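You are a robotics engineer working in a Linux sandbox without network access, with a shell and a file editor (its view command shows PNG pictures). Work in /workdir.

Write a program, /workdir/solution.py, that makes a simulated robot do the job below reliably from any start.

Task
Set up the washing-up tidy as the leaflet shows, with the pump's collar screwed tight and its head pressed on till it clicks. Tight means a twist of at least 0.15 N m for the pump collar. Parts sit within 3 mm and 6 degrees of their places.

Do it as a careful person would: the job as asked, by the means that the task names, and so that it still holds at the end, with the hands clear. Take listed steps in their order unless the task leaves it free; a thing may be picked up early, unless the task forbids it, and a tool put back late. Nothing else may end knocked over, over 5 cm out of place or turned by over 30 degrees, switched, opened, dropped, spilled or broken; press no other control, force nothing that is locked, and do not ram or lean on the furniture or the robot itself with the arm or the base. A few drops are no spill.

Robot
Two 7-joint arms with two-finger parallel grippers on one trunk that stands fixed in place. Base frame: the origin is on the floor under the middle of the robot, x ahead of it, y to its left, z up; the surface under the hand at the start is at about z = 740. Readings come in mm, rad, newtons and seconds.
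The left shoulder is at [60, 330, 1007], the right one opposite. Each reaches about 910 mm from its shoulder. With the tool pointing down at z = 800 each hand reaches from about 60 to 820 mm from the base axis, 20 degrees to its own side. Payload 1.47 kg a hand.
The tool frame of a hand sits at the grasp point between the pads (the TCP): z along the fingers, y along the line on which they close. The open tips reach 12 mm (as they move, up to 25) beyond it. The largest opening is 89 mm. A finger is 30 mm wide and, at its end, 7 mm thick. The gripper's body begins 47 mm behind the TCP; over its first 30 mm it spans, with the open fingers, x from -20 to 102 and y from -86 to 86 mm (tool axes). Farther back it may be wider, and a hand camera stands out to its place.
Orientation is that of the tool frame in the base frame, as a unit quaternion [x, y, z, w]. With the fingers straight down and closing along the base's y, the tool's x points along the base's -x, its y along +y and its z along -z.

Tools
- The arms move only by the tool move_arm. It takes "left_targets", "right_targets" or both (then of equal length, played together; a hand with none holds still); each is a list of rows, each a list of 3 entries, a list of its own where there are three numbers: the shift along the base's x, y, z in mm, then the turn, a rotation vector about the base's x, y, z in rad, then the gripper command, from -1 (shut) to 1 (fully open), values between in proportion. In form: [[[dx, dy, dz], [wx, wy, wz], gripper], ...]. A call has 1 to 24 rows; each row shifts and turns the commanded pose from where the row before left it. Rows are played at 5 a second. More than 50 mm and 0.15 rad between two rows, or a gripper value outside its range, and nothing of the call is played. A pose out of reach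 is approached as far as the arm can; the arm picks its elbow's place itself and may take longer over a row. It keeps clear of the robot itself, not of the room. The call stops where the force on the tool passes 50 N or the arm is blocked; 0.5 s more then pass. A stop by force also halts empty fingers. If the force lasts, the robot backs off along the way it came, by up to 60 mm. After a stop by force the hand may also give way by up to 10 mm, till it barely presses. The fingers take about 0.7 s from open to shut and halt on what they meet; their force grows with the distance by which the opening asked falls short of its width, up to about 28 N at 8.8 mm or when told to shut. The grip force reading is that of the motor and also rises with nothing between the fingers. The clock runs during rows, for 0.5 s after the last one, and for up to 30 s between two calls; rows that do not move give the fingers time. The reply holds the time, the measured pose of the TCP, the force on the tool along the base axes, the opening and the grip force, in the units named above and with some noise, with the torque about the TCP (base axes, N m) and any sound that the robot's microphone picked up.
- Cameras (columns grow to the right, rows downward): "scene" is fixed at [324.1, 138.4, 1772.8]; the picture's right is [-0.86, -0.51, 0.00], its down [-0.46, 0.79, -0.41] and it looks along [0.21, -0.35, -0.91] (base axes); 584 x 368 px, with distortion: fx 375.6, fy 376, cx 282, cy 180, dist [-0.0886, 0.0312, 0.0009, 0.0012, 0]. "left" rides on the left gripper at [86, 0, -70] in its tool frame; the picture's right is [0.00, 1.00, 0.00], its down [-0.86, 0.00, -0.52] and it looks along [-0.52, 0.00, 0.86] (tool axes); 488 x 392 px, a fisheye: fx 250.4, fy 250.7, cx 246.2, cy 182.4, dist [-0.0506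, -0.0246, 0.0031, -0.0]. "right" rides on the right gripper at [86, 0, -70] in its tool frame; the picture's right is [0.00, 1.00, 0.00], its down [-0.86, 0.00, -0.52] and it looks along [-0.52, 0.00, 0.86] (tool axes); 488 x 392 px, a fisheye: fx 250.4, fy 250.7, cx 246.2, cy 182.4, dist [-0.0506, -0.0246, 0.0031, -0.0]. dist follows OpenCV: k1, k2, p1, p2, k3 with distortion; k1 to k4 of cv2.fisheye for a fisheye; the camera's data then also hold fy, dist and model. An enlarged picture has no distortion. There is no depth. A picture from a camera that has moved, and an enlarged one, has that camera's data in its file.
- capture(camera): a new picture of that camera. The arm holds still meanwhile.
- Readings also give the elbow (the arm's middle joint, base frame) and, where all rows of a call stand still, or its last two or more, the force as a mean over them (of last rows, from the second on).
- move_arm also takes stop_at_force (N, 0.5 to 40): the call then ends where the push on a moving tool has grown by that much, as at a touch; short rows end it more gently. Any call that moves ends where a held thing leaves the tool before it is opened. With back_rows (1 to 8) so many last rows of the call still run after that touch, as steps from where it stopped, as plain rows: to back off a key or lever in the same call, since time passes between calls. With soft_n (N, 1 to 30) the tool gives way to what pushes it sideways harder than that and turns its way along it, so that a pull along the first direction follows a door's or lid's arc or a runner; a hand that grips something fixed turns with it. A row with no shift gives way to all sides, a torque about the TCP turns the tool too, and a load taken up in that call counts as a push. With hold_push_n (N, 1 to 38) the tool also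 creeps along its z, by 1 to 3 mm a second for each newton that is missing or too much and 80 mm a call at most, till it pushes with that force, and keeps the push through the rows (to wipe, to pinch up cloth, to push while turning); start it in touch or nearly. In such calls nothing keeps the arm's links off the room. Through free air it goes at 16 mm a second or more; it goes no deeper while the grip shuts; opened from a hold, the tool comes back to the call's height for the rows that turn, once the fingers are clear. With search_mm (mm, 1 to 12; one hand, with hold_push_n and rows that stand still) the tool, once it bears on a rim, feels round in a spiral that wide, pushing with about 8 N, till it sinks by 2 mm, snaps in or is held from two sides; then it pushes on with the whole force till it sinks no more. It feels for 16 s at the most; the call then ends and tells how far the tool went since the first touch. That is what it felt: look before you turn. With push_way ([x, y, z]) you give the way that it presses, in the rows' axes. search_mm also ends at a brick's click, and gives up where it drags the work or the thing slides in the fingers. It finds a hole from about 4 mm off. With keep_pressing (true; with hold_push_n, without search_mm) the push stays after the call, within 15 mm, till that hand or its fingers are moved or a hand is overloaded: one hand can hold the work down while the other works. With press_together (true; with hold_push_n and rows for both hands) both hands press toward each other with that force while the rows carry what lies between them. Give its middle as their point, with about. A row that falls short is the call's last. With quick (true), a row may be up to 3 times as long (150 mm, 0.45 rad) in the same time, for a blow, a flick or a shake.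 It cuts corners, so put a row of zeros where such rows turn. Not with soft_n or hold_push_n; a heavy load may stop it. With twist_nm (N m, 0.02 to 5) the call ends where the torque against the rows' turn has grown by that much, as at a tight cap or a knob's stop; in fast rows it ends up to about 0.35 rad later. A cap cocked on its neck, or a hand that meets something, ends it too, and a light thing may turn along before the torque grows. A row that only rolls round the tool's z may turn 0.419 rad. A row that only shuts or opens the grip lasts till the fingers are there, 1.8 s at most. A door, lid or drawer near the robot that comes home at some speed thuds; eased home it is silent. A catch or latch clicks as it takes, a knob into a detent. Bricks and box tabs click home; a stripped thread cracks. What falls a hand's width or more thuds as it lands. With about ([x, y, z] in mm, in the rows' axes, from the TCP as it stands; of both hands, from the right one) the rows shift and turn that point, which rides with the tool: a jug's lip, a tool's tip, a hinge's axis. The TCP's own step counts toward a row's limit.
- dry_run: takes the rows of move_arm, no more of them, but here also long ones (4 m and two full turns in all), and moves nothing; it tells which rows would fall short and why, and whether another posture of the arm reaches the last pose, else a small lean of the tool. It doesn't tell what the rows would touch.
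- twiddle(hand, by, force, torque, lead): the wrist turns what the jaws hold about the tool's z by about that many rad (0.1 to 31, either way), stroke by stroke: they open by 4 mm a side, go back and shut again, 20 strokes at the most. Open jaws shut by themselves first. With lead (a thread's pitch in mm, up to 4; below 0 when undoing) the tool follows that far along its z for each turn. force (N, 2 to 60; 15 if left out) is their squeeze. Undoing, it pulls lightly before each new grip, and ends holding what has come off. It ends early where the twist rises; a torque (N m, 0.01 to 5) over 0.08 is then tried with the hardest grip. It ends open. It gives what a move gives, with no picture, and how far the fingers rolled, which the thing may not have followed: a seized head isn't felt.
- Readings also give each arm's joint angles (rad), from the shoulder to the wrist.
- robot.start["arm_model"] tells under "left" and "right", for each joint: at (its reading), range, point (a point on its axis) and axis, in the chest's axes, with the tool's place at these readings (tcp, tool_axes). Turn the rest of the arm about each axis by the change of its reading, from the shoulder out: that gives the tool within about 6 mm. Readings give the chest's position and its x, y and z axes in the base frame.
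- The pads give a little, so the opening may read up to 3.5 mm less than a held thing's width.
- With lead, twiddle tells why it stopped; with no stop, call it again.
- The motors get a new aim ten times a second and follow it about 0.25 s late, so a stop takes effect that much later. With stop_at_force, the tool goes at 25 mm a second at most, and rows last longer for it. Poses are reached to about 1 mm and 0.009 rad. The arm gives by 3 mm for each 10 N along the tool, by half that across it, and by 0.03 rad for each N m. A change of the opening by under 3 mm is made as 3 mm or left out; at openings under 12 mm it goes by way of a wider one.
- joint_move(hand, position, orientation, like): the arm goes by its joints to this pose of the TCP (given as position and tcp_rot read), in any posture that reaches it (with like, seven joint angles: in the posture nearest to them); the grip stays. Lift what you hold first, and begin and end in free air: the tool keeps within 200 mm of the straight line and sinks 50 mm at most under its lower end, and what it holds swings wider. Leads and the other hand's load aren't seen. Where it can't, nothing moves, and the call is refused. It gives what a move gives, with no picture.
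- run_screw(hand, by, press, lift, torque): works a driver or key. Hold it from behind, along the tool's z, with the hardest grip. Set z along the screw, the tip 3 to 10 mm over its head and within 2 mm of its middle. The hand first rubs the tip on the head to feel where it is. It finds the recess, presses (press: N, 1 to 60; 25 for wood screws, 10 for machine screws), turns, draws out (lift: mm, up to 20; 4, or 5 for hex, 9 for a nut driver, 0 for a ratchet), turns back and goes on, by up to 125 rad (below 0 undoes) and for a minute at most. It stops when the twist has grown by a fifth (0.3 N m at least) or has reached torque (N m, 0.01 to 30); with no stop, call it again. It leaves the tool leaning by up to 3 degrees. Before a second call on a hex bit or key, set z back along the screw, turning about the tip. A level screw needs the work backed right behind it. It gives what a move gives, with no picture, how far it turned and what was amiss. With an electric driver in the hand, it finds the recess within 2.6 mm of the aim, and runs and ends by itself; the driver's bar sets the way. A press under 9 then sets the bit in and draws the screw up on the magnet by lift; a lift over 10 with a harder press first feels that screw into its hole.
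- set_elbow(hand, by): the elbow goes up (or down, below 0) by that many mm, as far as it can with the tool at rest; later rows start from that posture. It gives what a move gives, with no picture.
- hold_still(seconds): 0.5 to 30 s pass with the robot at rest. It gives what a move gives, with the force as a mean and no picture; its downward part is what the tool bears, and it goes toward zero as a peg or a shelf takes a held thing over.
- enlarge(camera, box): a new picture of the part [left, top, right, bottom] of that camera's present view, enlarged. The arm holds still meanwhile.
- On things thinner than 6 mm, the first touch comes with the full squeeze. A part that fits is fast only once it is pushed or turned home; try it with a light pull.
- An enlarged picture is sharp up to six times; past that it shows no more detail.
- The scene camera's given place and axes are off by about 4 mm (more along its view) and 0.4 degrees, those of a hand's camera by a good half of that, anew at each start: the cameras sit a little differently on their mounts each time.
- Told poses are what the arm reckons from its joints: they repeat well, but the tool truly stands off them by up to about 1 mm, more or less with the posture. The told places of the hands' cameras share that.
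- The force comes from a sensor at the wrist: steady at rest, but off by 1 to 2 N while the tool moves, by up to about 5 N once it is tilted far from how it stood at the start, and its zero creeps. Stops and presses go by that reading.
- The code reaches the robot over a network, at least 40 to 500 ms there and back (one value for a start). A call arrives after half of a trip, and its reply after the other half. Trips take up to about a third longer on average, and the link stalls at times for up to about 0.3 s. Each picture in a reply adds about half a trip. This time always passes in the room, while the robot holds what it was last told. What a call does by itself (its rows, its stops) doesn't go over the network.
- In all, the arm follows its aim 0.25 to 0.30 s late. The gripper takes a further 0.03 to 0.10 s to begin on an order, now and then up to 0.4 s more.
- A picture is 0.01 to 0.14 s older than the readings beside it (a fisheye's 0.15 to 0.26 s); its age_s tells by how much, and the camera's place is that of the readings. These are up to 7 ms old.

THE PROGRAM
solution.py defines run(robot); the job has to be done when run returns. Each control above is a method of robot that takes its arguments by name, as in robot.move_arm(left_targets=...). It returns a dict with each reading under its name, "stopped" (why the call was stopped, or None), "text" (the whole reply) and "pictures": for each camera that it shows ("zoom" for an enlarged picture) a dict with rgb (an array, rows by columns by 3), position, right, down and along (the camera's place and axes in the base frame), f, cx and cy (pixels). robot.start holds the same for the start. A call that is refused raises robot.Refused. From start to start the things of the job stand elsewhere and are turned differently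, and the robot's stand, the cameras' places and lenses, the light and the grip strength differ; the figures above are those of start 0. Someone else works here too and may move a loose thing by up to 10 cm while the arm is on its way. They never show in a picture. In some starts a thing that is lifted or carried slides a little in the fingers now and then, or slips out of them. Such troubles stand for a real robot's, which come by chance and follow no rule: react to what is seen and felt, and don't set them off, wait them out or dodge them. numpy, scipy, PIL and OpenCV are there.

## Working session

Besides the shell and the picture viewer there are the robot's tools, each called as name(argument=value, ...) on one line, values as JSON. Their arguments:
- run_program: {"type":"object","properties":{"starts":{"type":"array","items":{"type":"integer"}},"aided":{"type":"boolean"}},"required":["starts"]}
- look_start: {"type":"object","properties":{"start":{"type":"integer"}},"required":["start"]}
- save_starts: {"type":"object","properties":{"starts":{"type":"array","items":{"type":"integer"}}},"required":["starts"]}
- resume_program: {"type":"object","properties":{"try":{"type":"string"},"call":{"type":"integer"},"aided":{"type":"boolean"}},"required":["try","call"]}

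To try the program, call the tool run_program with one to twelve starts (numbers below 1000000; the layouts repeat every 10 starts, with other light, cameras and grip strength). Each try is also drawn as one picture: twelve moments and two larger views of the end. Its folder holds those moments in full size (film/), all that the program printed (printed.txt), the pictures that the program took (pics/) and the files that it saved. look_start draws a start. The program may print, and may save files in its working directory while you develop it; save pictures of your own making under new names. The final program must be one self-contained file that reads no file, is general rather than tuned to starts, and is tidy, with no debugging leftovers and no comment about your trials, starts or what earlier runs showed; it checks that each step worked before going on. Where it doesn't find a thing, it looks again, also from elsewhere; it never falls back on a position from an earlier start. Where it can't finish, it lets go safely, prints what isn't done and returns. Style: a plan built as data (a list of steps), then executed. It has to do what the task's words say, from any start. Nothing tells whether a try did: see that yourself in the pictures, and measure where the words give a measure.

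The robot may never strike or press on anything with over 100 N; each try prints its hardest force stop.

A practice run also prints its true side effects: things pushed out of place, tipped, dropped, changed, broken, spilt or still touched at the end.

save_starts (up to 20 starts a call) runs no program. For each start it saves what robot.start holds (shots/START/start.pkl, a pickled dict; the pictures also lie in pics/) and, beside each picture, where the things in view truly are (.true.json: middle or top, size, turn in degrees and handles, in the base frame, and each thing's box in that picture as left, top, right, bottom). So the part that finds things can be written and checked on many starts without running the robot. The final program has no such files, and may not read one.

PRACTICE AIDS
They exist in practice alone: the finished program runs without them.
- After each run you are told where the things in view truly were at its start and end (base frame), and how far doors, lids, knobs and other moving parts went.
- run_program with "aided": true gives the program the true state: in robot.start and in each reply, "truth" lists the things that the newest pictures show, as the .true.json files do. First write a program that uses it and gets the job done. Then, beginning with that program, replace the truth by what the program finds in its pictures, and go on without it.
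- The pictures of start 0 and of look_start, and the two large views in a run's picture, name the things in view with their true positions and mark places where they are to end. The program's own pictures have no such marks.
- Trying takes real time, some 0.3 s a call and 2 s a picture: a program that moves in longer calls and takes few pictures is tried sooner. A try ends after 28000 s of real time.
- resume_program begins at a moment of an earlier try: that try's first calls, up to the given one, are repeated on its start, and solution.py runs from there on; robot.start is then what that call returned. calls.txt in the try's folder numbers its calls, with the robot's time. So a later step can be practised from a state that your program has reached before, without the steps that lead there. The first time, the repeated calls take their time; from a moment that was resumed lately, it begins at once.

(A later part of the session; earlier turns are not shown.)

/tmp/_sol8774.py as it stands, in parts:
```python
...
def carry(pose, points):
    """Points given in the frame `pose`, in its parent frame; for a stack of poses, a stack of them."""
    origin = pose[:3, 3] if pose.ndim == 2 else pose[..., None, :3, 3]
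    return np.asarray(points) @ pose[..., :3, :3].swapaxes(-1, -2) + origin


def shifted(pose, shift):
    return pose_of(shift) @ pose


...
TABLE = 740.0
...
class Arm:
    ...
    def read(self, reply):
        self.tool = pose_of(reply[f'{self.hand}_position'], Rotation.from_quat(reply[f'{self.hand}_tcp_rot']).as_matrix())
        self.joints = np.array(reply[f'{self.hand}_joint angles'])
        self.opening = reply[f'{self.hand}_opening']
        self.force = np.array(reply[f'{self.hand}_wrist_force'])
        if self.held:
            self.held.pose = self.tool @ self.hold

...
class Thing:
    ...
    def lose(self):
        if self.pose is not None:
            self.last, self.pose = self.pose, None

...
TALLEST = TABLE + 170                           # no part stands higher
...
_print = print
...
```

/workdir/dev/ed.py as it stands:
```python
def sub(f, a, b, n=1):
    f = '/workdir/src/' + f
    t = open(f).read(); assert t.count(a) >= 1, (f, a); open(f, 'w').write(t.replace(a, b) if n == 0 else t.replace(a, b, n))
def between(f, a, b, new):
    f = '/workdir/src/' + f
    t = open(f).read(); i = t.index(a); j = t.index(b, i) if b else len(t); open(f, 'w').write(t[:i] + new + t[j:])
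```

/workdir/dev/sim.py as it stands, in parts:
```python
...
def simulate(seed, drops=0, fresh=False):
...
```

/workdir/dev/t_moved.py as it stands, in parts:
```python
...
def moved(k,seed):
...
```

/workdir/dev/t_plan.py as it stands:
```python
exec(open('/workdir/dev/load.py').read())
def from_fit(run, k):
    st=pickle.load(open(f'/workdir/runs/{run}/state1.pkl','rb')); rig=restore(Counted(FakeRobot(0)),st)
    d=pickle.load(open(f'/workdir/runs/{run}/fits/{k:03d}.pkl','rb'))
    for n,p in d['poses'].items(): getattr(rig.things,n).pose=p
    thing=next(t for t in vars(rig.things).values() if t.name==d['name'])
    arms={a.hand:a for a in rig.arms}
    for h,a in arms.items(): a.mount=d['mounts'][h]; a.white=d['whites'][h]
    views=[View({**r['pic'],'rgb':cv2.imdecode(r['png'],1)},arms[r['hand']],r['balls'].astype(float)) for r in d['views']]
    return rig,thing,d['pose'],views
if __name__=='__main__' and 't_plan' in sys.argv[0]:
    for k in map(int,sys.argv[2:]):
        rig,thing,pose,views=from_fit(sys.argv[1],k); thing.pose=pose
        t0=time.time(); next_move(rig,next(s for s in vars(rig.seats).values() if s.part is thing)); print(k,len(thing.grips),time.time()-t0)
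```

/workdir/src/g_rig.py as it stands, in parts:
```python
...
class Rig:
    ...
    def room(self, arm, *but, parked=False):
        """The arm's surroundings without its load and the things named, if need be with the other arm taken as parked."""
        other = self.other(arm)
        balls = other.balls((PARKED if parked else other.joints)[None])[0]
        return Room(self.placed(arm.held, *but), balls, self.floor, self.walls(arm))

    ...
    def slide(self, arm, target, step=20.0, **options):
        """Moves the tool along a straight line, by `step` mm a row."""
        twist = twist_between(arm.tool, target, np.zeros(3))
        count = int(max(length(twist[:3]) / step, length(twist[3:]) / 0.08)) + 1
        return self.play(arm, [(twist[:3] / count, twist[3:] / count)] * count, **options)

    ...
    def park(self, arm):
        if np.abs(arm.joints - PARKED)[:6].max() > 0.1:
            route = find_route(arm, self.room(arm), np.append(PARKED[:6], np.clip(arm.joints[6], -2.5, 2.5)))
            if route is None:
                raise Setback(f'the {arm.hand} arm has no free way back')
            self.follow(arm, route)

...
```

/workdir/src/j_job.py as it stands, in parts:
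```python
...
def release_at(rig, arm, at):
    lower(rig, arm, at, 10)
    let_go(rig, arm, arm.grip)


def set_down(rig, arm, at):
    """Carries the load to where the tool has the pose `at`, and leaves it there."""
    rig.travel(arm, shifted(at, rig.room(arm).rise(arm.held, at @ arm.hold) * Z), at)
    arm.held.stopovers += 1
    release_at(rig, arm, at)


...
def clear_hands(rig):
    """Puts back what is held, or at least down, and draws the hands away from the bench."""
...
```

```bash
cd /workdir && python3 - <<'E'
exec(open('dev/ed.py').read())
between('j_job.py', 'def clear_hands(', '# ---------------------------------------------------------------- the plan', '''def clear_hands(rig):
    """Puts back what is held, or at least down, and draws the hands away from the bench."""
    for arm in sorted(rig.arms, key=lambda arm: arm.held is not None):
        thing = arm.held
        with suppress(Setback):
            if arm.tool[2, 3] < TALLEST + 40:
                rise = rig.room(arm).rise(thing, arm.tool @ arm.hold) if thing else 50
                rig.slide(arm, shifted(arm.tool, rise * Z), 5, stop_at_force=8)
            if thing:
                set_down(rig, arm, arm.source)
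        with suppress(Setback):
            if arm.held:
                release_at(rig, arm, shifted(arm.tool, (TABLE - carry(arm.tool @ arm.hold, thing.feet)[:, 2].min()) * Z))
            rig.park(arm)
        if thing:
            thing.lose()


''')
E
sed -i 's/if s.part is thing)); print/if s.part is thing),True); print/' dev/t_plan.py
cat > dev/t_way.py <<'E'
exec(open('/workdir/dev/t_moved.py').read())
_layout=layout
for k,seed in [a.split(':') for a in sys.argv[1:]]:
    seed=int(seed); globals()['layout']=_layout
    p=moved(k,seed)[1].pose
    def layout(n):
        rig=_layout(n); getattr(rig.things,k).pose=p; return rig
    simulate(seed)
    _print('\n'.join(l[:170] for l in OUT if 'move' in l and ('rail' in l or k in l) or '>>>' in l))
E
export OMP_NUM_THREADS=1 OPENBLAS_NUM_THREADS=1; python3 dev/t_way.py head:5 head:13 head:15 head:55 > /tmp/a.txt 2>&1 & python3 dev/t_way.py collar:37 collar:40 collar:47 collar:70 > /tmp/b.txt 2>&1; wait; cat /tmp/a.txt /tmp/b.txt
```

```text
5 OK   32s {'calls': 201, 'joint moves': 77} []
  move cloth rail left cost 51.7 w 6 flaw 0.0 set down | tilt 60 az 0 cam -90 -> tilt 30 az -90 cam -0 at [566.  71. 757.] up [0. 1. 0.]
  move cloth rail left cost 47.9 w 6 flaw 0.0 set down | tilt 60 az 0 cam -90 -> tilt 30 az -90 cam -0 at [566.  71. 757.] up [0. 1. 0.]
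  move pump head right cost 12.9 w 24 flaw 0.7 set down | tilt 45 az -6 cam -6 -> tilt 45 az 90 cam 90 at [ 726. -317.  754.] up [0. 0. 1.]
  move pump head right cost 8.6 w 24 flaw 0.7 set down | tilt 45 az -6 cam -6 -> tilt 45 az 90 cam 90 at [ 726. -317.  754.] up [0. 0. 1.]
  move pump head right cost 0.0 w 24 flaw 0.0 seat | tilt 0 az -62 cam 120 -> tilt 0 az 120 cam -60 at [611.  -8. 903.] up [0. 0. 1.]
  move pump head right cost 0.0 w 24 flaw 0.0 seat | tilt 0 az -59 cam 120 -> tilt 0 az 122 cam -60 at [611.  -8. 903.] up [0. 0. 1.]
  move cloth rail left cost 13.5 w 6 flaw 0.0 seat | tilt 45 az -90 cam -0 -> tilt 45 az 0 cam -90 at [ 648. -125.  759.] up [0. 0. 1.]
  move cloth rail left cost 8.7 w 6 flaw 0.0 seat | tilt 45 az -90 cam -0 -> tilt 45 az 0 cam -90 at [ 648. -125.  759.] up [0. 0. 1.]
>>> The washing-up tidy is set up.
13 OK   31s {'calls': 198, 'joint moves': 74} []
  move cloth rail left cost 52.0 w 6 flaw 0.0 set down | tilt 60 az 0 cam -90 -> tilt 30 az -90 cam -0 at [516. 121. 757.] up [0. 1. 0.]
  move cloth rail left cost 47.9 w 6 flaw 0.0 set down | tilt 60 az 0 cam -90 -> tilt 30 az -90 cam -0 at [516. 121. 757.] up [0. 1. 0.]
  move pump head right cost 18.8 w 7 flaw 8.0 set down | tilt 33 az -3 cam 30 -> tilt 33 az -114 cam -82 at [ 656. -287.  754.] up [0. 0. 1.]
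  move pump head right cost 7.7 w 7 flaw 8.0 set down | tilt 33 az -3 cam 30 -> tilt 33 az -114 cam -82 at [ 656. -287.  754.] up [0. 0. 1.]
  move pump head right cost 0.0 w 24 flaw 0.0 seat | tilt 0 az -39 cam -120 -> tilt 0 az 0 cam 60 at [561.  42. 903.] up [0. 0. 1.]
  move pump head right cost 0.0 w 24 flaw 0.0 seat | tilt 0 az 153 cam -120 -> tilt 0 az -37 cam 60 at [561.  42. 903.] up [0. 0. 1.]
  move cloth rail left cost 13.6 w 6 flaw 0.0 seat | tilt 45 az -90 cam -0 -> tilt 45 az 0 cam -90 at [598. -75. 759.] up [0. 0. 1.]
  move cloth rail left cost 8.8 w 6 flaw 0.0 seat | tilt 45 az -90 cam -0 -> tilt 45 az 0 cam -90 at [598. -75. 759.] up [0. 0. 1.]
>>> The washing-up tidy is set up.
15 OK   25s {'calls': 186, 'joint moves': 72} []
  move cloth rail left cost 51.7 w 6 flaw 0.0 set down | tilt 60 az 0 cam -90 -> tilt 30 az -90 cam -0 at [566.  71. 757.] up [0. 1. 0.]
  move cloth rail left cost 47.9 w 6 flaw 0.0 set down | tilt 60 az 0 cam -90 -> tilt 30 az -90 cam -0 at [566.  71. 757.] up [0. 1. 0.]
  move pump head right cost 3.3 w 24 flaw 0.7 seat | tilt 22 az 16 cam 16 -> tilt 22 az -60 cam -60 at [611.  -8. 903.] up [0. 0. 1.]
  move pump head right cost 2.1 w 24 flaw 0.7 seat | tilt 22 az 16 cam 16 -> tilt 22 az -60 cam -60 at [611.  -8. 903.] up [0. 0. 1.]
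  move cloth rail left cost 13.5 w 6 flaw 0.0 seat | tilt 45 az -90 cam -0 -> tilt 45 az 0 cam -90 at [ 648. -125.  759.] up [0. 0. 1.]
  move cloth rail left cost 8.7 w 6 flaw 0.0 seat | tilt 45 az -90 cam -0 -> tilt 45 az 0 cam -90 at [ 648. -125.  759.] up [0. 0. 1.]
>>> The washing-up tidy is set up.
55 FAIL 119s {'calls': 847, 'joint moves': 424} ['press the pump head on till it clicks: the pump head does not get to its place', 'press the pump head on till it clicks: there is no way to move the pump head']
  move cloth rail left cost 51.7 w 6 flaw 0.0 set down | tilt 60 az 0 cam -90 -> tilt 30 az -90 cam -0 at [566.  71. 757.] up [0. 1. 0.]
  move cloth rail left cost 47.9 w 6 flaw 0.0 set down | tilt 60 az 0 cam -90 -> tilt 30 az -90 cam -0 at [566.  71. 757.] up [0. 1. 0.]
  move pump head right cost 22.5 w 0 flaw 2.4 drag | tilt 49 az -11 cam 98 -> tilt 49 az -11 cam 98 at [883. -42. 740.] up [0. 0. 1.]
  move pump head right cost 16.0 w 0 flaw 2.4 drag | tilt 45 az 3 cam 119 -> tilt 45 az 3 cam 119 at [868.  -5. 740.] up [0. 0. 1.]
  move pump head right cost 20.2 w 0 flaw 3.2 drag | tilt 49 az 12 cam -57 -> tilt 49 az 12 cam -57 at [868.  -5. 740.] up [0. 0. 1.]
  move pump head right cost 30.7 w 0 flaw 2.8 drag | tilt 51 az -8 cam 84 -> tilt 51 az -8 cam 84 at [894. -70. 740.] up [0. 0. 1.]
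  move pump head right cost 20.9 w 0 flaw 0.9 drag | tilt 49 az 0 cam -88 -> tilt 49 az 0 cam -88 at [883. -42. 740.] up [0. 0. 1.]
>>> press the pump head on till it clicks: the pump head does not get to its place
  move pump head right cost 22.7 w 0 flaw 4.0 drag | tilt 47 az 3 cam -69 -> tilt 47 az 3 cam -69 at [883. -42. 740.] up [0. 0. 1.]
  move pump head right cost 20.9 w 0 flaw 0.9 drag | tilt 48 az 35 cam 116 -> tilt 48 az 35 cam 116 at [883. -42. 740.] up [0. 0. 1.]
  move pump head right cost 17.9 w 0 flaw 2.2 drag | tilt 45 az 22 cam 105 -> tilt 45 az 22 cam 105 at [868.  -5. 740.] up [0. 0. 1.]
  move pump head right cost 29.6 w 0 flaw 1.5 drag | tilt 53 az 14 cam 81 -> tilt 53 az 14 cam 81 at [906. -67. 740.] up [0. 0. 1.]
  move pump head right cost 20.7 w 0 flaw 1.7 drag | tilt 49 az -3 cam 109 -> tilt 49 az -3 cam 109 at [883. -42. 740.] up [0. 0. 1.]
  move pump head right cost 20.6 w 0 flaw 2.2 drag | tilt 46 az 15 cam 104 -> tilt 46 az 15 cam 104 at [883. -42. 740.] up [0. 0. 1.]
>>> press the pump head on till it clicks: the pump head does not get to its place
  move pump head right cost 30.4 w 0 flaw 1.3 drag | tilt 57 az -2 cam -55 -> tilt 57 az -2 cam -55 at [906. -67. 740.] up [0. 0. 1.]
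  move pump head right cost 20.3 w 0 flaw 4.3 drag | tilt 45 az 7 cam -65 -> tilt 45 az 7 cam -65 at [868.  -5. 740.] up [0. 0. 1.]
  move pump head right cost 23.7 w 0 flaw 2.5 drag | tilt 50 az 8 cam 108 -> tilt 50 az 8 cam 108 at [883. -42. 740.] up [0. 0. 1.]
  move pump head right cost 18.1 w 0 flaw 2.4 drag | tilt 47 az 9 cam -89 -> tilt 47 az 9 cam -89 at [868.  -5. 740.] up [0. 0. 1.]
  move pump head right cost 15.8 w 0 flaw 2.1 drag | tilt 43 az 15 cam 115 -> tilt 43 az 15 cam 115 at [868.  -5. 740.] up [0. 0. 1.]
  move pump head right cost 19.5 w 0 flaw 0.9 drag | tilt 51 az 0 cam -63 -> tilt 51 az 0 cam -63 at [868.  -5. 740.] up [0. 0. 1.]
>>> press the pump head on till it clicks: the pump head does not get to its place
  move pump head right cost 16.8 w 0 flaw 0.6 drag | tilt 49 az 11 cam -90 -> tilt 49 az 11 cam -90 at [868.  -5. 740.] up [0. 0. 1.]
  move pump head right cost 21.5 w 0 flaw 2.4 drag | tilt 45 az 7 cam 124 -> tilt 45 az 7 cam 124 at [883. -42. 740.] up [0. 0. 1.]
  move pump head right cost 23.8 w 0 flaw 0.7 drag | tilt 52 az 1 cam 90 -> tilt 52 az 1 cam 90 at [883. -42. 740.] up [0. 0. 1.]
>>> press the pump head on till it clicks: there is no way to move the pump head
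  move pump head right cost 26.7 w 0 flaw 3.3 drag | tilt 50 az 14 cam 108 -> tilt 50 az 14 cam 108 at [883. -42. 740.] up [0. 0. 1.]
  move pump head right cost 20.7 w 0 flaw 0.7 drag | tilt 50 az 9 cam -80 -> tilt 50 az 9 cam -80 at [883. -42. 740.] up [0. 0. 1.]
  move pump head right cost 20.4 w 0 flaw 1.1 drag | tilt 48 az -6 cam -88 -> tilt 48 az -6 cam -88 at [883. -42. 740.] up [0. 0. 1.]
  move pump head right cost 28.8 w 0 flaw 2.4 drag | tilt 51 az 2 cam 103 -> tilt 51 az 2 cam 103 at [906. -67. 740.] up [0. 0. 1.]
  move pump head right cost 29.8 w 0 flaw 1.2 drag | tilt 54 az -4 cam 50 -> tilt 54 az -4 cam 50 at [894. -70. 740.] up [0. 0. 1.]
  move pump head right cost 23.3 w 0 flaw 1.2 drag | tilt 51 az 13 cam -86 -> tilt 51 az 13 cam -86 at [883. -42. 740.] up [0. 0. 1.]
>>> press the pump head on till it clicks: the pump head does not get to its place
  move pump head right cost 20.2 w 0 flaw 1.8 drag | tilt 51 az 5 cam -42 -> tilt 51 az 5 cam -42 at [868.  -5. 740.] up [0. 0. 1.]
  move pump head right cost 20.5 w 0 flaw 0.7 drag | tilt 48 az 9 cam -105 -> tilt 48 az 9 cam -105 at [883. -42. 740.] up [0. 0. 1.]
  move pump head right cost 19.0 w 0 flaw 2.2 drag | tilt 43 az 28 cam -91 -> tilt 43 az 28 cam -91 at [868.  -5. 740.] up [0. 0. 1.]
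  move pump head right cost 18.5 w 0 flaw 2.3 drag | tilt 50 az 10 cam -61 -> tilt 50 az 10 cam -61 at [868.  -5. 740.] up [0. 0. 1.]
  move pump head right cost 21.9 w 0 flaw 2.3 drag | tilt 49 az 6 cam 109 -> tilt 49 az 6 cam 109 at [883. -42. 740.] up [0. 0. 1.]
  move pump head right cost 19.2 w 0 flaw 2.3 drag | tilt 48 az 3 cam -65 -> tilt 48 az 3 cam -65 at [868.  -5. 740.] up [0. 0. 1.]
>>> press the pump head on till it clicks: the pump head does not get to its place
  move pump head right cost 20.7 w 0 flaw 3.1 drag | tilt 41 az 9 cam -78 -> tilt 41 az 9 cam -78 at [883. -42. 740.] up [0. 0. 1.]
  move pump head right cost 20.6 w 0 flaw 1.3 drag | tilt 46 az 2 cam 109 -> tilt 46 az 2 cam 109 at [883. -42. 740.] up [0. 0. 1.]
  move pump head right cost 21.7 w 0 flaw 5.0 drag | tilt 44 az 11 cam -101 -> tilt 44 az 11 cam -101 at [868.  -5. 740.] up [0. 0. 1.]
  move pump head right cost 24.7 w 0 flaw 1.0 drag | tilt 52 az 12 cam -85 -> tilt 52 az 12 cam -85 at [883. -42. 740.] up [0. 0. 1.]
  move pump head right cost 21.0 w 0 flaw 1.0 drag | tilt 49 az 12 cam -80 -> tilt 49 az 12 cam -80 at [883. -42. 740.] up [0. 0. 1.]
  move pump head right cost 30.1 w 0 flaw 4.2 drag | tilt 48 az 16 cam -86 -> tilt 48 az 16 cam -86 at [906. -67. 740.] up [0. 0. 1.]
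>>> press the pump head on till it clicks: the pump head does not get to its place
  move pump head right cost 18.5 w 0 flaw 2.3 drag | tilt 46 az 19 cam 121 -> tilt 46 az 19 cam 121 at [868.  -5. 740.] up [0. 0. 1.]
  move pump head right cost 16.3 w 0 flaw 3.1 drag | tilt 43 az 12 cam 118 -> tilt 43 az 12 cam 118 at [868.  -5. 740.] up [0. 0. 1.]
  move pump head right cost 20.9 w 0 flaw 4.2 drag | tilt 45 az 30 cam 97 -> tilt 45 az 30 cam 97 at [868.  -5. 740.] up [0. 0. 1.]
  move pump head right cost 16.2 w 0 flaw 1.0 drag | tilt 48 az 1 cam 114 -> tilt 48 az 1 cam 114 at [868.  -5. 740.] up [0. 0. 1.]
  move pump head right cost 19.0 w 0 flaw 1.8 drag | tilt 47 az 18 cam -85 -> tilt 47 az 18 cam -85 at [868.  -5. 740.] up [0. 0. 1.]
  move pump head right cost 21.6 w 0 flaw 2.2 drag | tilt 48 az 3 cam -95 -> tilt 48 az 3 cam -95 at [883. -42. 740.] up [0. 0. 1.]
>>> press the pump head on till it clicks: the pump head does not get to its place
>>> Not done: press the pump head on till it clicks; point the spout at the cradle; stand the cloth rail in its holes; set the cloth rail upright; check that all still si
37 OK   37s {'calls': 242, 'joint moves': 100} []
  move pump collar left cost 33.5 w 0 flaw 2.9 drag | tilt 59 az -81 cam -33 -> tilt 59 az -81 cam -33 at [777. -32. 740.] up [0. 0. 1.]
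  move pump collar left cost 43.4 w 0 flaw 2.9 drag | tilt 68 az -83 cam -37 -> tilt 68 az -83 cam -37 at [765. -30. 740.] up [0. 0. 1.]
  move pump collar left cost 30.3 w 0 flaw 0.5 drag | tilt 63 az -78 cam 6 -> tilt 63 az -78 cam 6 at [788.  -4. 740.] up [0. 0. 1.]
  move pump collar left cost 34.1 w 0 flaw 1.1 drag | tilt 57 az -83 cam -179 -> tilt 57 az -83 cam -179 at [777. -32. 740.] up [0. 0. 1.]
  move cloth rail left cost 52.0 w 6 flaw 0.0 set down | tilt 60 az 0 cam -90 -> tilt 30 az -90 cam -0 at [516. 121. 757.] up [0. 1. 0.]
  move cloth rail left cost 47.9 w 6 flaw 0.0 set down | tilt 60 az 0 cam -90 -> tilt 30 az -90 cam -0 at [516. 121. 757.] up [0. 1. 0.]
  move pump collar right cost 1.9 w 36 flaw 0.7 seat | tilt 15 az -22 cam 158 -> tilt 15 az 75 cam -105 at [561.  42. 867.] up [0. 0. 1.]
  move pump collar right cost 0.9 w 36 flaw 0.7 seat | tilt 15 az -22 cam 158 -> tilt 15 az 75 cam -105 at [561.  42. 867.] up [0. 0. 1.]
  move cloth rail left cost 13.6 w 6 flaw 0.0 seat | tilt 45 az -90 cam -0 -> tilt 45 az 0 cam -90 at [598. -75. 759.] up [0. 0. 1.]
  move cloth rail left cost 8.8 w 6 flaw 0.0 seat | tilt 45 az -90 cam -0 -> tilt 45 az 0 cam -90 at [598. -75. 759.] up [0. 0. 1.]
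>>> The washing-up tidy is set up.
40 OK   33s {'calls': 207, 'joint moves': 86} []
  move pump collar right cost 20.8 w 0 flaw 2.5 drag | tilt 37 az 20 cam -134 -> tilt 37 az 20 cam -134 at [859.  -7. 740.] up [0. 0. 1.]
  move cloth rail left cost 51.4 w 6 flaw 4.0 set down | tilt 38 az 0 cam -180 -> tilt 52 az -135 cam -135 at [467.  91. 757.] up [0.7 0.7 0. ]
  move cloth rail left cost 43.1 w 6 flaw 4.0 set down | tilt 38 az 0 cam -180 -> tilt 52 az -135 cam -135 at [467.  91. 757.] up [0.7 0.7 0. ]
  move pump collar right cost 11.3 w 36 flaw 0.7 seat | tilt 45 az 6 cam 6 -> tilt 45 az 135 cam 135 at [561.  -8. 867.] up [0. 0. 1.]
  move pump collar right cost 5.5 w 36 flaw 0.7 seat | tilt 45 az 6 cam 6 -> tilt 45 az 135 cam 135 at [561.  -8. 867.] up [0. 0. 1.]
  move cloth rail left cost 30.5 w 6 flaw 4.0 seat | tilt 15 az -135 cam 45 -> tilt 75 az 0 cam 0 at [ 598. -125.  759.] up [0. 0. 1.]
  move cloth rail left cost 24.2 w 6 flaw 4.0 seat | tilt 15 az -135 cam 45 -> tilt 75 az 0 cam -0 at [ 598. -125.  759.] up [0. 0. 1.]
>>> The washing-up tidy is set up.
47 OK   30s {'calls': 215, 'joint moves': 86} []
  move pump collar left cost 29.4 w 0 flaw 1.7 drag | tilt 54 az -68 cam -10 -> tilt 54 az -68 cam -10 at [784.  32. 740.] up [0. 0. 1.]
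  move pump collar left cost 28.5 w 0 flaw 2.6 drag | tilt 58 az -73 cam -77 -> tilt 58 az -73 cam -77 at [807. -12. 740.] up [0. 0. 1.]
  move cloth rail left cost 52.0 w 6 flaw 0.0 set down | tilt 60 az 0 cam -90 -> tilt 30 az -90 cam -0 at [516. 121. 757.] up [0. 1. 0.]
  move cloth rail left cost 47.9 w 6 flaw 0.0 set down | tilt 60 az 0 cam -90 -> tilt 30 az -90 cam -0 at [516. 121. 757.] up [0. 1. 0.]
  move pump collar right cost 7.8 w 36 flaw 0.7 seat | tilt 38 az -19 cam -19 -> tilt 38 az 120 cam 120 at [561.  42. 867.] up [0. 0. 1.]
  move pump collar right cost 3.9 w 36 flaw 0.7 seat | tilt 38 az -19 cam -19 -> tilt 37 az 120 cam 120 at [561.  42. 867.] up [0. 0. 1.]
  move cloth rail left cost 13.6 w 6 flaw 0.0 seat | tilt 45 az -90 cam -0 -> tilt 45 az 0 cam -90 at [598. -75. 759.] up [0. 0. 1.]
  move cloth rail left cost 8.8 w 6 flaw 0.0 seat | tilt 45 az -90 cam -0 -> tilt 45 az 0 cam -90 at [598. -75. 759.] up [0. 0. 1.]
>>> The washing-up tidy is set up.
70 FAIL 107s {'calls': 824, 'joint moves': 409} ['screw the collar on tight: the pump collar does not get to its place', 'screw the collar on tight: there is no way to move the pump collar']
  move cloth rail left cost 51.4 w 6 flaw 4.0 set down | tilt 38 az 0 cam -180 -> tilt 52 az -135 cam -135 at [467.  91. 757.] up [0.7 0.7 0. ]
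  move cloth rail left cost 43.1 w 6 flaw 4.0 set down | tilt 38 az 0 cam -180 -> tilt 52 az -135 cam -135 at [467.  91. 757.] up [0.7 0.7 0. ]
  move pump collar right cost 16.3 w 0 flaw 0.1 drag | tilt 45 az -3 cam 60 -> tilt 45 az -3 cam 60 at [850. -19. 740.] up [0. 0. 1.]
  move pump collar right cost 17.5 w 0 flaw 2.4 drag | tilt 35 az -9 cam 98 -> tilt 35 az -9 cam 98 at [850. -19. 740.] up [0. 0. 1.]
  move pump collar right cost 20.0 w 0 flaw 1.9 drag | tilt 48 az 12 cam 92 -> tilt 48 az 12 cam 92 at [850. -19. 740.] up [0. 0. 1.]
  move pump collar right cost 17.8 w 0 flaw 1.9 drag | tilt 42 az -10 cam -100 -> tilt 42 az -10 cam -100 at [850. -19. 740.] up [0. 0. 1.]
  move pump collar right cost 17.3 w 0 flaw 0.9 drag | tilt 47 az -12 cam 85 -> tilt 47 az -12 cam 85 at [850. -19. 740.] up [0. 0. 1.]
>>> screw the collar on tight: the pump collar does not get to its place
  move pump collar right cost 17.4 w 0 flaw 0.6 drag | tilt 47 az -8 cam -82 -> tilt 47 az -8 cam -82 at [850. -19. 740.] up [0. 0. 1.]
  move pump collar right cost 19.9 w 0 flaw 4.6 drag | tilt 44 az 6 cam 83 -> tilt 44 az 6 cam 83 at [850. -19. 740.] up [0. 0. 1.]
  move pump collar right cost 18.8 w 0 flaw 1.4 drag | tilt 42 az -19 cam 73 -> tilt 42 az -19 cam 73 at [850. -19. 740.] up [0. 0. 1.]
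  move pump collar right cost 16.2 w 0 flaw 0.7 drag | tilt 37 az -1 cam 94 -> tilt 37 az -1 cam 94 at [850. -19. 740.] up [0. 0. 1.]
  move pump collar right cost 17.9 w 0 flaw 3.2 drag | tilt 42 az 1 cam 62 -> tilt 42 az 1 cam 62 at [850. -19. 740.] up [0. 0. 1.]
  move pump collar right cost 17.6 w 0 flaw 2.8 drag | tilt 41 az 11 cam 92 -> tilt 41 az 11 cam 92 at [850. -19. 740.] up [0. 0. 1.]
>>> screw the collar on tight: the pump collar does not get to its place
  move pump collar right cost 17.3 w 0 flaw 0.5 drag | tilt 50 az -8 cam 80 -> tilt 50 az -8 cam 80 at [850. -19. 740.] up [0. 0. 1.]
  move pump collar right cost 18.2 w 0 flaw 0.7 drag | tilt 48 az -14 cam 85 -> tilt 48 az -14 cam 85 at [850. -19. 740.] up [0. 0. 1.]
  move pump collar right cost 16.8 w 0 flaw 3.0 drag | tilt 37 az 4 cam 93 -> tilt 37 az 4 cam 93 at [850. -19. 740.] up [0. 0. 1.]
  move pump collar right cost 18.9 w 0 flaw 0.7 drag | tilt 43 az -5 cam 90 -> tilt 43 az -5 cam 90 at [850. -19. 740.] up [0. 0. 1.]
  move pump collar right cost 25.0 w 0 flaw 1.4 drag | tilt 54 az -7 cam 91 -> tilt 54 az -7 cam 91 at [888. -52. 740.] up [0. 0. 1.]
  move pump collar right cost 17.2 w 0 flaw 0.9 drag | tilt 44 az -1 cam 79 -> tilt 44 az -1 cam 79 at [850. -19. 740.] up [0. 0. 1.]
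>>> screw the collar on tight: the pump collar does not get to its place
  move pump collar right cost 18.6 w 0 flaw 2.5 drag | tilt 35 az 1 cam 75 -> tilt 35 az 1 cam 75 at [850. -19. 740.] up [0. 0. 1.]
  move pump collar right cost 16.2 w 0 flaw 1.2 drag | tilt 44 az 3 cam 68 -> tilt 44 az 3 cam 68 at [850. -19. 740.] up [0. 0. 1.]
  move pump collar right cost 17.9 w 0 flaw 1.4 drag | tilt 50 az -7 cam 90 -> tilt 50 az -7 cam 90 at [850. -19. 740.] up [0. 0. 1.]
  move pump collar right cost 17.2 w 0 flaw 0.0 drag | tilt 48 az -14 cam 95 -> tilt 48 az -14 cam 95 at [850. -19. 740.] up [0. 0. 1.]
  move pump collar right cost 17.3 w 0 flaw 2.5 drag | tilt 41 az -8 cam 83 -> tilt 41 az -8 cam 83 at [850. -19. 740.] up [0. 0. 1.]
  move pump collar right cost 16.3 w 0 flaw 0.0 drag | tilt 39 az -10 cam -99 -> tilt 39 az -10 cam -99 at [850. -19. 740.] up [0. 0. 1.]
>>> screw the collar on tight: the pump collar does not get to its place
  move pump collar right cost 22.1 w 0 flaw 2.2 drag | tilt 51 az -7 cam 65 -> tilt 51 az -7 cam 65 at [817. -41. 740.] up [0. 0. 1.]
  move pump collar right cost 15.7 w 0 flaw 0.1 drag | tilt 45 az 8 cam 88 -> tilt 45 az 8 cam 88 at [850. -19. 740.] up [0. 0. 1.]
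  move pump collar right cost 19.7 w 0 flaw 1.0 drag | tilt 47 az -18 cam -92 -> tilt 47 az -18 cam -92 at [850. -19. 740.] up [0. 0. 1.]
  move pump collar right cost 16.4 w 0 flaw 0.1 drag | tilt 46 az -11 cam 98 -> tilt 46 az -11 cam 98 at [850. -19. 740.] up [0. 0. 1.]
  move pump collar right cost 19.8 w 0 flaw 0.1 drag | tilt 46 az -7 cam 64 -> tilt 46 az -7 cam 64 at [850. -19. 740.] up [0. 0. 1.]
  move pump collar right cost 16.5 w 0 flaw 1.1 drag | tilt 45 az -11 cam 95 -> tilt 45 az -11 cam 95 at [850. -19. 740.] up [0. 0. 1.]
>>> screw the collar on tight: the pump collar does not get to its place
  move pump collar right cost 15.7 w 0 flaw 1.0 drag | tilt 38 az -10 cam 79 -> tilt 38 az -10 cam 79 at [850. -19. 740.] up [0. 0. 1.]
>>> screw the collar on tight: there is no way to move the pump collar
  move pump collar right cost 15.8 w 0 flaw 0.3 drag | tilt 45 az 1 cam 90 -> tilt 45 az 1 cam 90 at [850. -19. 740.] up [0. 0. 1.]
  move pump collar right cost 17.7 w 0 flaw 2.3 drag | tilt 45 az -1 cam 67 -> tilt 45 az -1 cam 67 at [850. -19. 740.] up [0. 0. 1.]
  move pump collar right cost 16.6 w 0 flaw 2.6 drag | tilt 38 az -1 cam -100 -> tilt 38 az -1 cam -100 at [850. -19. 740.] up [0. 0. 1.]
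  move pump collar right cost 16.3 w 0 flaw 1.0 drag | tilt 35 az -1 cam -100 -> tilt 35 az -1 cam -100 at [850. -19. 740.] up [0. 0. 1.]
  move pump collar right cost 18.0 w 0 flaw 1.4 drag | tilt 43 az -20 cam -99 -> tilt 43 az -20 cam -99 at [850. -19. 740.] up [0. 0. 1.]
  move pump collar right cost 18.5 w 0 flaw 3.9 drag | tilt 42 az -10 cam -95 -> tilt 42 az -10 cam -95 at [850. -19. 740.] up [0. 0. 1.]
>>> screw the collar on tight: the pump collar does not get to its place
  move pump collar right cost 17.9 w 0 flaw 3.4 drag | tilt 40 az -7 cam -100 -> tilt 40 az -7 cam -100 at [850. -19. 740.] up [0. 0. 1.]
  move pump collar right cost 17.3 w 0 flaw 0.1 drag | tilt 45 az -10 cam 54 -> tilt 45 az -10 cam 54 at [850. -19. 740.] up [0. 0. 1.]
  move pump collar right cost 17.1 w 0 flaw 3.0 drag | tilt 39 az 5 cam -99 -> tilt 39 az 5 cam -99 at [850. -19. 740.] up [0. 0. 1.]
  move pump collar right cost 17.3 w 0 flaw 1.3 drag | tilt 48 az -1 cam 86 -> tilt 48 az -1 cam 86 at [850. -19. 740.] up [0. 0. 1.]
  move pump collar right cost 18.9 w 0 flaw 1.1 drag | tilt 46 az -12 cam -88 -> tilt 46 az -12 cam -88 at [850. -19. 740.] up [0. 0. 1.]
  move pump collar right cost 17.8 w 0 flaw 1.0 drag | tilt 38 az 7 cam -110 -> tilt 38 az 7 cam -110 at [850. -19. 740.] up [0. 0. 1.]
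>>> screw the collar on tight: the pump collar does not get to its place
>>> Not done: screw the collar on tight; press the pump head on till it clicks; point the spout at the cradle; stand the cloth rail in its holes; set the cloth rail uprig
```

```bash
cd /workdir; ls; wc -l src/*.py; cat src/j_job.py
```

```text
dev
old
pics
runs
shots
solution.py
src
start0
   196 src/a_geometry.py
   150 src/b_body.py
   261 src/c_things.py
   278 src/d_vision.py
   231 src/e_search.py
   284 src/f_room.py
   173 src/g_rig.py
   228 src/h_sight.py
   381 src/j_job.py
  2182 total


# ---------------------------------------------------------------- handling the parts

TIGHT = 0.23        # the twist to which the collar is screwed, in N m
PITCH = 3.0         # of its thread


def come_near(rig, arm, at, grip):
    """Brings the hand, opened for a grip, to where it can slide in to the pose `at`."""
    rig.open_to(arm, gap_for(grip['width']))
    rig.travel(arm, withdrawn(at, grip['stand_off']), at)


def slide_in(rig, arm, at, grip):
    """Slides the open fingers in to the pose `at`, a little higher where they catch; tells whether they got there."""
    if not rig.slide(arm, withdrawn(at, grip['stand_off'] - 12), 5, stop_at_force=6):
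        for goal in (at, shifted(at, 2.5 * Z)):
            if rig.slide(arm, goal, 4, stop_at_force=5):
                rig.slide(arm, shifted(arm.tool, 1.5 * Z))
            if length((arm.tool - at)[:3, 3]) < 4.5:
                return True
    return False


def close_on(rig, arm, thing, at, grip):
    """Slides the fingers round a thing, shuts them and checks that they hold it."""
    there = slide_in(rig, arm, at, grip)
    if there:
        rig.open_to(arm, 0)
    log('   gripped', arm.opening, 'of', grip['width'], 'off', np.round(twist_between(at, arm.tool, np.zeros(3))[:3], 1), 'force', arm.force)  # dev
    if not there or abs(arm.opening - grip['width'] + 1) > 3.5:
        let_go(rig, arm, grip)
        thing.misses.append(grip)
        thing.lose()
        raise Setback(f'the fingers missed the {thing.name}')


def let_go(rig, arm, grip):
    rig.open_to(arm, gap_for(grip['width']))
    rig.slide(arm, withdrawn(arm.tool, grip['stand_off']), 5, stop_at_force=12)


def pick_up(rig, thing, move):
    """Takes a last look at a thing, lifts it and measures how it lies in the fingers; False if it is not as planned."""
    arm, grip, thing.pose = move.arm, move.grip, move.start
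    come_near(rig, arm, move.start @ grip['tool'], grip)
    confirm(rig, thing, arm)
    change = twist_between(move.start, thing.pose, thing.mesh.middle)
    if length(change[:3]) > 5 or length(change[3:]) > 9 * DEG:
        log('   changed', np.round(change, 2))  # dev
        return False
    close_on(rig, arm, thing, thing.pose @ grip['tool'], grip)
    rise = rig.room(arm, thing).rise(thing, thing.pose)
    arm.held, arm.hold, arm.grip, arm.source = thing, inv(arm.tool) @ thing.pose, grip, arm.tool
    if rig.slide(arm, shifted(arm.tool, rise * Z), 5, stop_at_force=12):
        release_at(rig, arm, arm.source)
        thing.lose()
        raise Setback(f'the {thing.name} does not come free')
    views = two_views(rig, landmarks(thing), corners(thing, 18), [thing], arm)
    if measure(rig, [guess_hold(arm)], views):
        raise Setback(f'the {thing.name} is not seen in the fingers')
    return True


def lower(rig, arm, at, height):
    """Lowers the tool to `at`, gently from that height on, till its load bears; tells how far above `at` that was."""
    for above, step, force in ((height, 4, 6), (3, 3, 6), (-8, 1, 4)):
        if arm.tool[2, 3] > at[2, 3] + above and rig.slide(arm, shifted(at, above * Z), step, stop_at_force=force):
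            break
    log('   bears at', np.round(twist_between(at, arm.tool, np.zeros(3)) * [1, 1, 1, 57.3, 57.3, 57.3], 1), 'force', arm.force)  # dev
    return arm.tool[2, 3] - at[2, 3]


def release_at(rig, arm, at):
    lower(rig, arm, at, 10)
    let_go(rig, arm, arm.grip)


def set_down(rig, arm, at):
    """Carries the load to where the tool has the pose `at`, and leaves it there."""
    rig.travel(arm, shifted(at, rig.room(arm).rise(arm.held, at @ arm.hold) * Z), at)
    arm.held.stopovers += 1
    release_at(rig, arm, at)


def line_up(rig, arm, seat):
    """Holds the load just over its seat, lined up by sight, and gives the tool's pose that seats it."""
    for _ in range(4):
        views = seat_views(rig, seat, arm)
        unseen = measure(rig, [guess_hold(arm), guess_upright(seat.base)], views)
        if seat.base in unseen:
            seat.base.lose()
        if unseen:
            raise Setback(f'the {unseen[0].name} is not seen where it should be')
        miss, at = seat.miss, seat.nearest @ inv(arm.hold)
        log('   miss', np.round(miss * [1, 1, 1, 57.3, 57.3, 57.3], 1))  # dev
        rig.slide(arm, shifted(at, (seat.depth + HOVER) * Z), 5, stop_at_force=6)
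        if length(miss[:2]) < 3 and length(miss[3:]) < 3 * DEG:
            return at
    raise Setback(f'the {seat.part.name} does not stay in line')


def push_down(rig, arm, depth, most):
    """Presses straight down in small steps till a click, that depth or that many newtons; then eases off."""
    touch, unloaded, clicks = arm.tool, arm.force, rig.clicks
    for _ in range(14):
        sunk = touch[2, 3] - arm.tool[2, 3]
        if rig.clicks > clicks or sunk > depth or arm.force[2] - unloaded[2] > most:
            break
        rig.slide(arm, shifted(touch, -(sunk + 3) * Z), 1.5)
        log('   push', np.round((arm.tool - touch)[:3, 3], 1), arm.force - unloaded, rig.clicks)  # dev
    for _ in range(4):
        if arm.force[2] - unloaded[2] > 3:
            rig.slide(arm, shifted(arm.tool, (arm.force - unloaded) * (0.25, 0.25, 0.55)), 3)
            log('   ease', np.round((arm.tool - touch)[:3, 3], 1), arm.force - unloaded)  # dev


def sink_in(rig, arm, seat, at, asides):
    """Lowers the load into its seat and tells whether it went in.

    Where it catches on the rim, it is lowered again from where the hand has given way to, then from the spots aside.
    """
    for aside in [np.zeros(3), *asides]:
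        for _ in range(3):
            short = lower(rig, arm, shifted(at, aside), seat.depth + 2.5)
            if seat.push and short < seat.depth + 3:
                push_down(rig, arm, short + 2, seat.push)
            if arm.tool[2, 3] - at[2, 3] < seat.entered:
                return True
            aside = (arm.tool - at)[:3, 3] * (1, 1, 0)
        rig.slide(arm, shifted(at, aside + (seat.depth + 5) * Z), 5, stop_at_force=12)
    return False


def put_in(rig, seat, move):
    """Carries the load to its seat and lowers it in; where it stands on the rim, it is lined up anew."""
    arm, hover = move.arm, (seat.depth + HOVER) * Z
    at = move.end @ inv(arm.hold)
    rig.travel(arm, shifted(at, hover + 15 * Z), at)
    for asides in ([], fan(1.4 * X, Z, 6), fan(2.6 * Y, Z, 9)):
        rig.slide(arm, shifted(at, hover), 5, stop_at_force=6)
        at = line_up(rig, arm, seat)
        at = meddle(at, seat, len(asides))  # dev
        if sink_in(rig, arm, seat, at, asides):
            return let_go(rig, arm, move.grip)
    raise Setback(f'the {seat.part.name} does not go in')


def drag(rig, thing, move):
    """Presses the finger tips on a thing and draws it along."""
    arm, at = move.arm, move.start @ move.grip['tool']
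    come_near(rig, arm, at, move.grip)
    confirm(rig, thing, arm)
    if thing.apart(thing.pose, move.start) < 2:
        rig.open_to(arm, 0)
        lower(rig, arm, at, 8)
        rig.slide(arm, shifted(arm.tool, (move.end - move.start)[:3, 3]), 3, hold_push_n=4, push_way=[0, 0, -1])
        rig.slide(arm, shifted(arm.tool, 25 * Z), 5, stop_at_force=12)
        thing.pose = move.end
        thing.lose()


def next_move(rig, seat, direct):
    part = seat.part
    rooms = {arm: rig.room(arm, part, parked=True) for arm in rig.arms}
    move = plan_move(rooms, seat, rig.things.board, direct)
    if move.kind is None and not any(arm.held for arm in rig.arms):
        move = plan_drag(rooms, part)
    if move.kind is None:
        raise NoWay(f'there is no way to move the {part.name}')
    log('  move', part.name, describe(move))  # dev
    return move


def advance(rig, seat, direct=True):
    """Makes one move with a part, and tells whether it sits after that."""
    need(rig, seat.part)
    move = next_move(rig, seat, direct)
    if move.kind == 'drag':
        drag(rig, seat.part, move)
    elif pick_up(rig, seat.part, move):
        move = next_move(rig, seat, direct)
        if move.kind == 'seat':
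            put_in(rig, seat, move)
            return inspect(rig, seat, move.arm)
        set_down(rig, move.arm, move.end @ inv(move.arm.hold))
    return False


def make_way(rig, part):
    """Lays the rail down on the board, if it still stands in its holder and may keep the hands from the part; tells whether it did."""
    rail, holder = rig.things.rail, rig.seats.rail_holder
    need(rig, rail)
    if part is rail or any(arm.held for arm in rig.arms) or not holder.holds:
        return False
    advance(rig, rig.seats.rail, direct=False)
    return True


def fit_part(rig, seat):
    """Brings a part to its seat, if need be by way of the board, and sees that it sits."""
    need(rig, seat.frame, seat.base, seat.part)
    if length(seat.miss[:3]) < 15 and inspect(rig, seat):
        return
    if seat.part.riders:
        raise Setback(f'the {seat.part.name} is off its place, with other parts on it')
    seat.base.riders.discard(seat.part)
    for _ in range(6):
        try:
            if advance(rig, seat):
                return
        except NoWay:
            if not make_way(rig, seat.part):
                seat.part.lose()
                raise
    raise Setback(f'the {seat.part.name} does not get to its place')


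def come_over(rig, seat, grips):
    """Brings a hand straight over a seated part; gives the arm, the grip and the pose to slide down to."""
    part = seat.part
    options = [(cost, arm, grip, pose) for arm in rig.arms for grip, cost, pose in
               zip(grips, *rate_pose(levelled(part.pose, part.mesh.middle), part.sides, 25, arm, rig.room(arm, part, parked=True), grips))]
    cost, arm, grip, pose = min(options, key=itemgetter(0))
    if cost == np.inf:
        raise Setback(f'no hand gets over the {part.name}')
    come_near(rig, arm, pose @ grip['tool'], grip)
    if not inspect(rig, seat, arm):
        raise Setback(f'the {part.name} has come off')
    return arm, grip, part.turned_like(levelled(part.pose, carry(grip['tool'], 15 * Z)), pose) @ grip['tool']


def top_grips(thing):
    return thing.grips[(thing.grips['flaw'] == 0) & (thing.grips['tool'][:, 2, 2] < -0.999)]


def screw_on(rig, seat):
    """Puts the collar on the flask's neck and turns it till the twist rises."""
    if seat.part not in seat.base.riders or seat.part.pose is None or seat.base.pose is None:
        fit_part(rig, seat)
    arm, grip, at = come_over(rig, seat, top_grips(seat.part))
    close_on(rig, arm, seat.part, at, grip)
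    stopped = rig.call('twiddle', hand=arm.hand, by=22, force=20, torque=TIGHT, lead=PITCH)
    seat.part.pose = shifted(seat.part.pose, (arm.tool[2, 3] - at[2, 3]) * Z)
    let_go(rig, arm, grip)
    if not inspect(rig, seat, arm) or 'torque' not in (stopped or '') or seat.miss[2] < -3:
        raise Setback(f'the {seat.part.name} is not tight yet')
    seat.part.pose = seat.nearest


def press_on(rig, seat):
    """Puts the head on the pump's stem; unless it has clicked by then, the finger tips press it home."""
    clicks = rig.clicks
    fit_part(rig, seat)
    if rig.clicks == clicks or seat.miss[2] < -3:
        top = pose_of((seat.part.mesh.points[:, 2].max() + tip_length(0)) * Z, UPSIDE_DOWN)
        arm, grip, at = come_over(rig, seat, np.concatenate([seat.part.grip(spin @ top, 0) for spin in spins(ROUND)]))
        rig.open_to(arm, 0)
        lower(rig, arm, at, 6)
        push_down(rig, arm, seat.loose + 4, 36)
        rig.slide(arm, shifted(at, 25 * Z))
        if not inspect(rig, seat, arm) or seat.miss[2] < -3:
            raise Setback(f'the {seat.part.name} is not home yet')


def straighten(rig, seat):
    """Grips a seated part that is turned or leans, and sets it straight as it stands."""
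    arm, grip, at = come_over(rig, seat, top_grips(seat.part))
    if seat.askew.any():
        close_on(rig, arm, seat.part, at, grip)
        turn, foot = seat.askew, seat.part.pose[:3, 3]
        rig.slide(arm, twisted(arm.tool, turn, foot), 3)
        seat.part.pose = twisted(seat.part.pose, turn, foot)
        let_go(rig, arm, grip)
        inspect(rig, seat, arm)


def set_true(rig, seat):
    """Sees that a part sits, and sits straight."""
    need(rig, seat.frame, seat.base, seat.part)
    if not seat.holds:
        fit_part(rig, seat)
    for _ in range(4):
        if seat.askew.any():
            straighten(rig, seat)
    if seat.askew.any():
        raise Setback(f'the {seat.part.name} does not stay straight')


def look_all_over(rig, *seats):
    """Looks at the finished tidy, and sees to any part that no longer sits."""
    tray = rig.things.tray
    need(rig, tray, *(seat.part for seat in seats))
    points = np.vstack([landmarks(seat.part)[::6] for seat in seats])
    views = two_views(rig, points, np.vstack([corners(thing, 5) for thing in tray.stack]), tray.stack)
    unseen = measure(rig, [Guess(thing, thing.pose, LEVEL) for thing in [seat.part for seat in reversed(seats)] + [tray]], views)
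    for seat in seats:  # dev
        log('   final', seat.part.name, np.round(seat.miss * [1, 1, 1, 57.3, 57.3, 57.3], 1), seat.holds, seat.part in unseen)  # dev
    for seat in seats:
        if seat.part in unseen:
            inspect(rig, seat)
        set_true(rig, seat)


def draw_back(rig):
    for arm in rig.arms:
        rig.park(arm)


def clear_hands(rig):
    """Puts back what is held, or at least down, and draws the hands away from the bench."""
    for arm in sorted(rig.arms, key=lambda arm: arm.held is not None):
        thing = arm.held
        with suppress(Setback):
            if arm.tool[2, 3] < TALLEST + 40:
                rise = rig.room(arm).rise(thing, arm.tool @ arm.hold) if thing else 50
                rig.slide(arm, shifted(arm.tool, rise * Z), 5, stop_at_force=8)
            if thing:
                set_down(rig, arm, arm.source)
        with suppress(Setback):
            if arm.held:
                release_at(rig, arm, shifted(arm.tool, (TABLE - carry(arm.tool @ arm.hold, thing.feet)[:, 2].min()) * Z))
            rig.park(arm)
        if thing:
            thing.lose()


# ---------------------------------------------------------------- the plan

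TRIES = 8


@dataclass
class Step:
    title: str
    action: callable
    seats: tuple = ()


def make_plan(seats):
    return [Step('find the tray and the parts', survey),
            Step('set the sponge cradle into the middle pocket', fit_part, (seats.cradle,)),
            Step('set the brush dish into the round pocket', fit_part, (seats.dish,)),
            Step('stand the brush in its dish', fit_part, (seats.brush,)),
            Step('stand the flask in the square pocket', fit_part, (seats.flask,)),
            Step('hang the pump barrel in the flask', fit_part, (seats.barrel,)),
            Step('screw the collar on tight', screw_on, (seats.collar,)),
            Step('press the pump head on till it clicks', press_on, (seats.head,)),
            Step('point the spout at the cradle', set_true, (seats.head,)),
            Step('stand the cloth rail in its holes', fit_part, (seats.rail,)),
            Step('set the cloth rail upright', set_true, (seats.rail,)),
            Step('check that all still sits', look_all_over, (seats.cradle, seats.dish, seats.brush, seats.flask, seats.head, seats.rail)),
            Step('draw the hands back', draw_back)]


def perform(rig, step):
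    """Carries out a step, beginning it anew after a setback; tells whether it was done."""
    for _ in range(TRIES):
        try:
            step.action(rig, *step.seats)
            return True
        except Setback as setback:
            print(f'{step.title}: {setback}')
            clear_hands(rig)
    return False


def run(robot):
    robot = Counted(robot)  # dev
    rig = Rig(robot)
    rig = maybe_resumed(rig)  # dev
    plan = make_plan(rig.seats)
    for done, step in enumerate(plan):
        if skip_step(rig, done, step): continue  # dev
        if not perform(rig, step):
            print('Not done:', '; '.join(step.title for step in plan[done:]))
            verdict(rig)  # dev
            return
    print('The washing-up tidy is set up.')
    verdict(rig)  # dev
```

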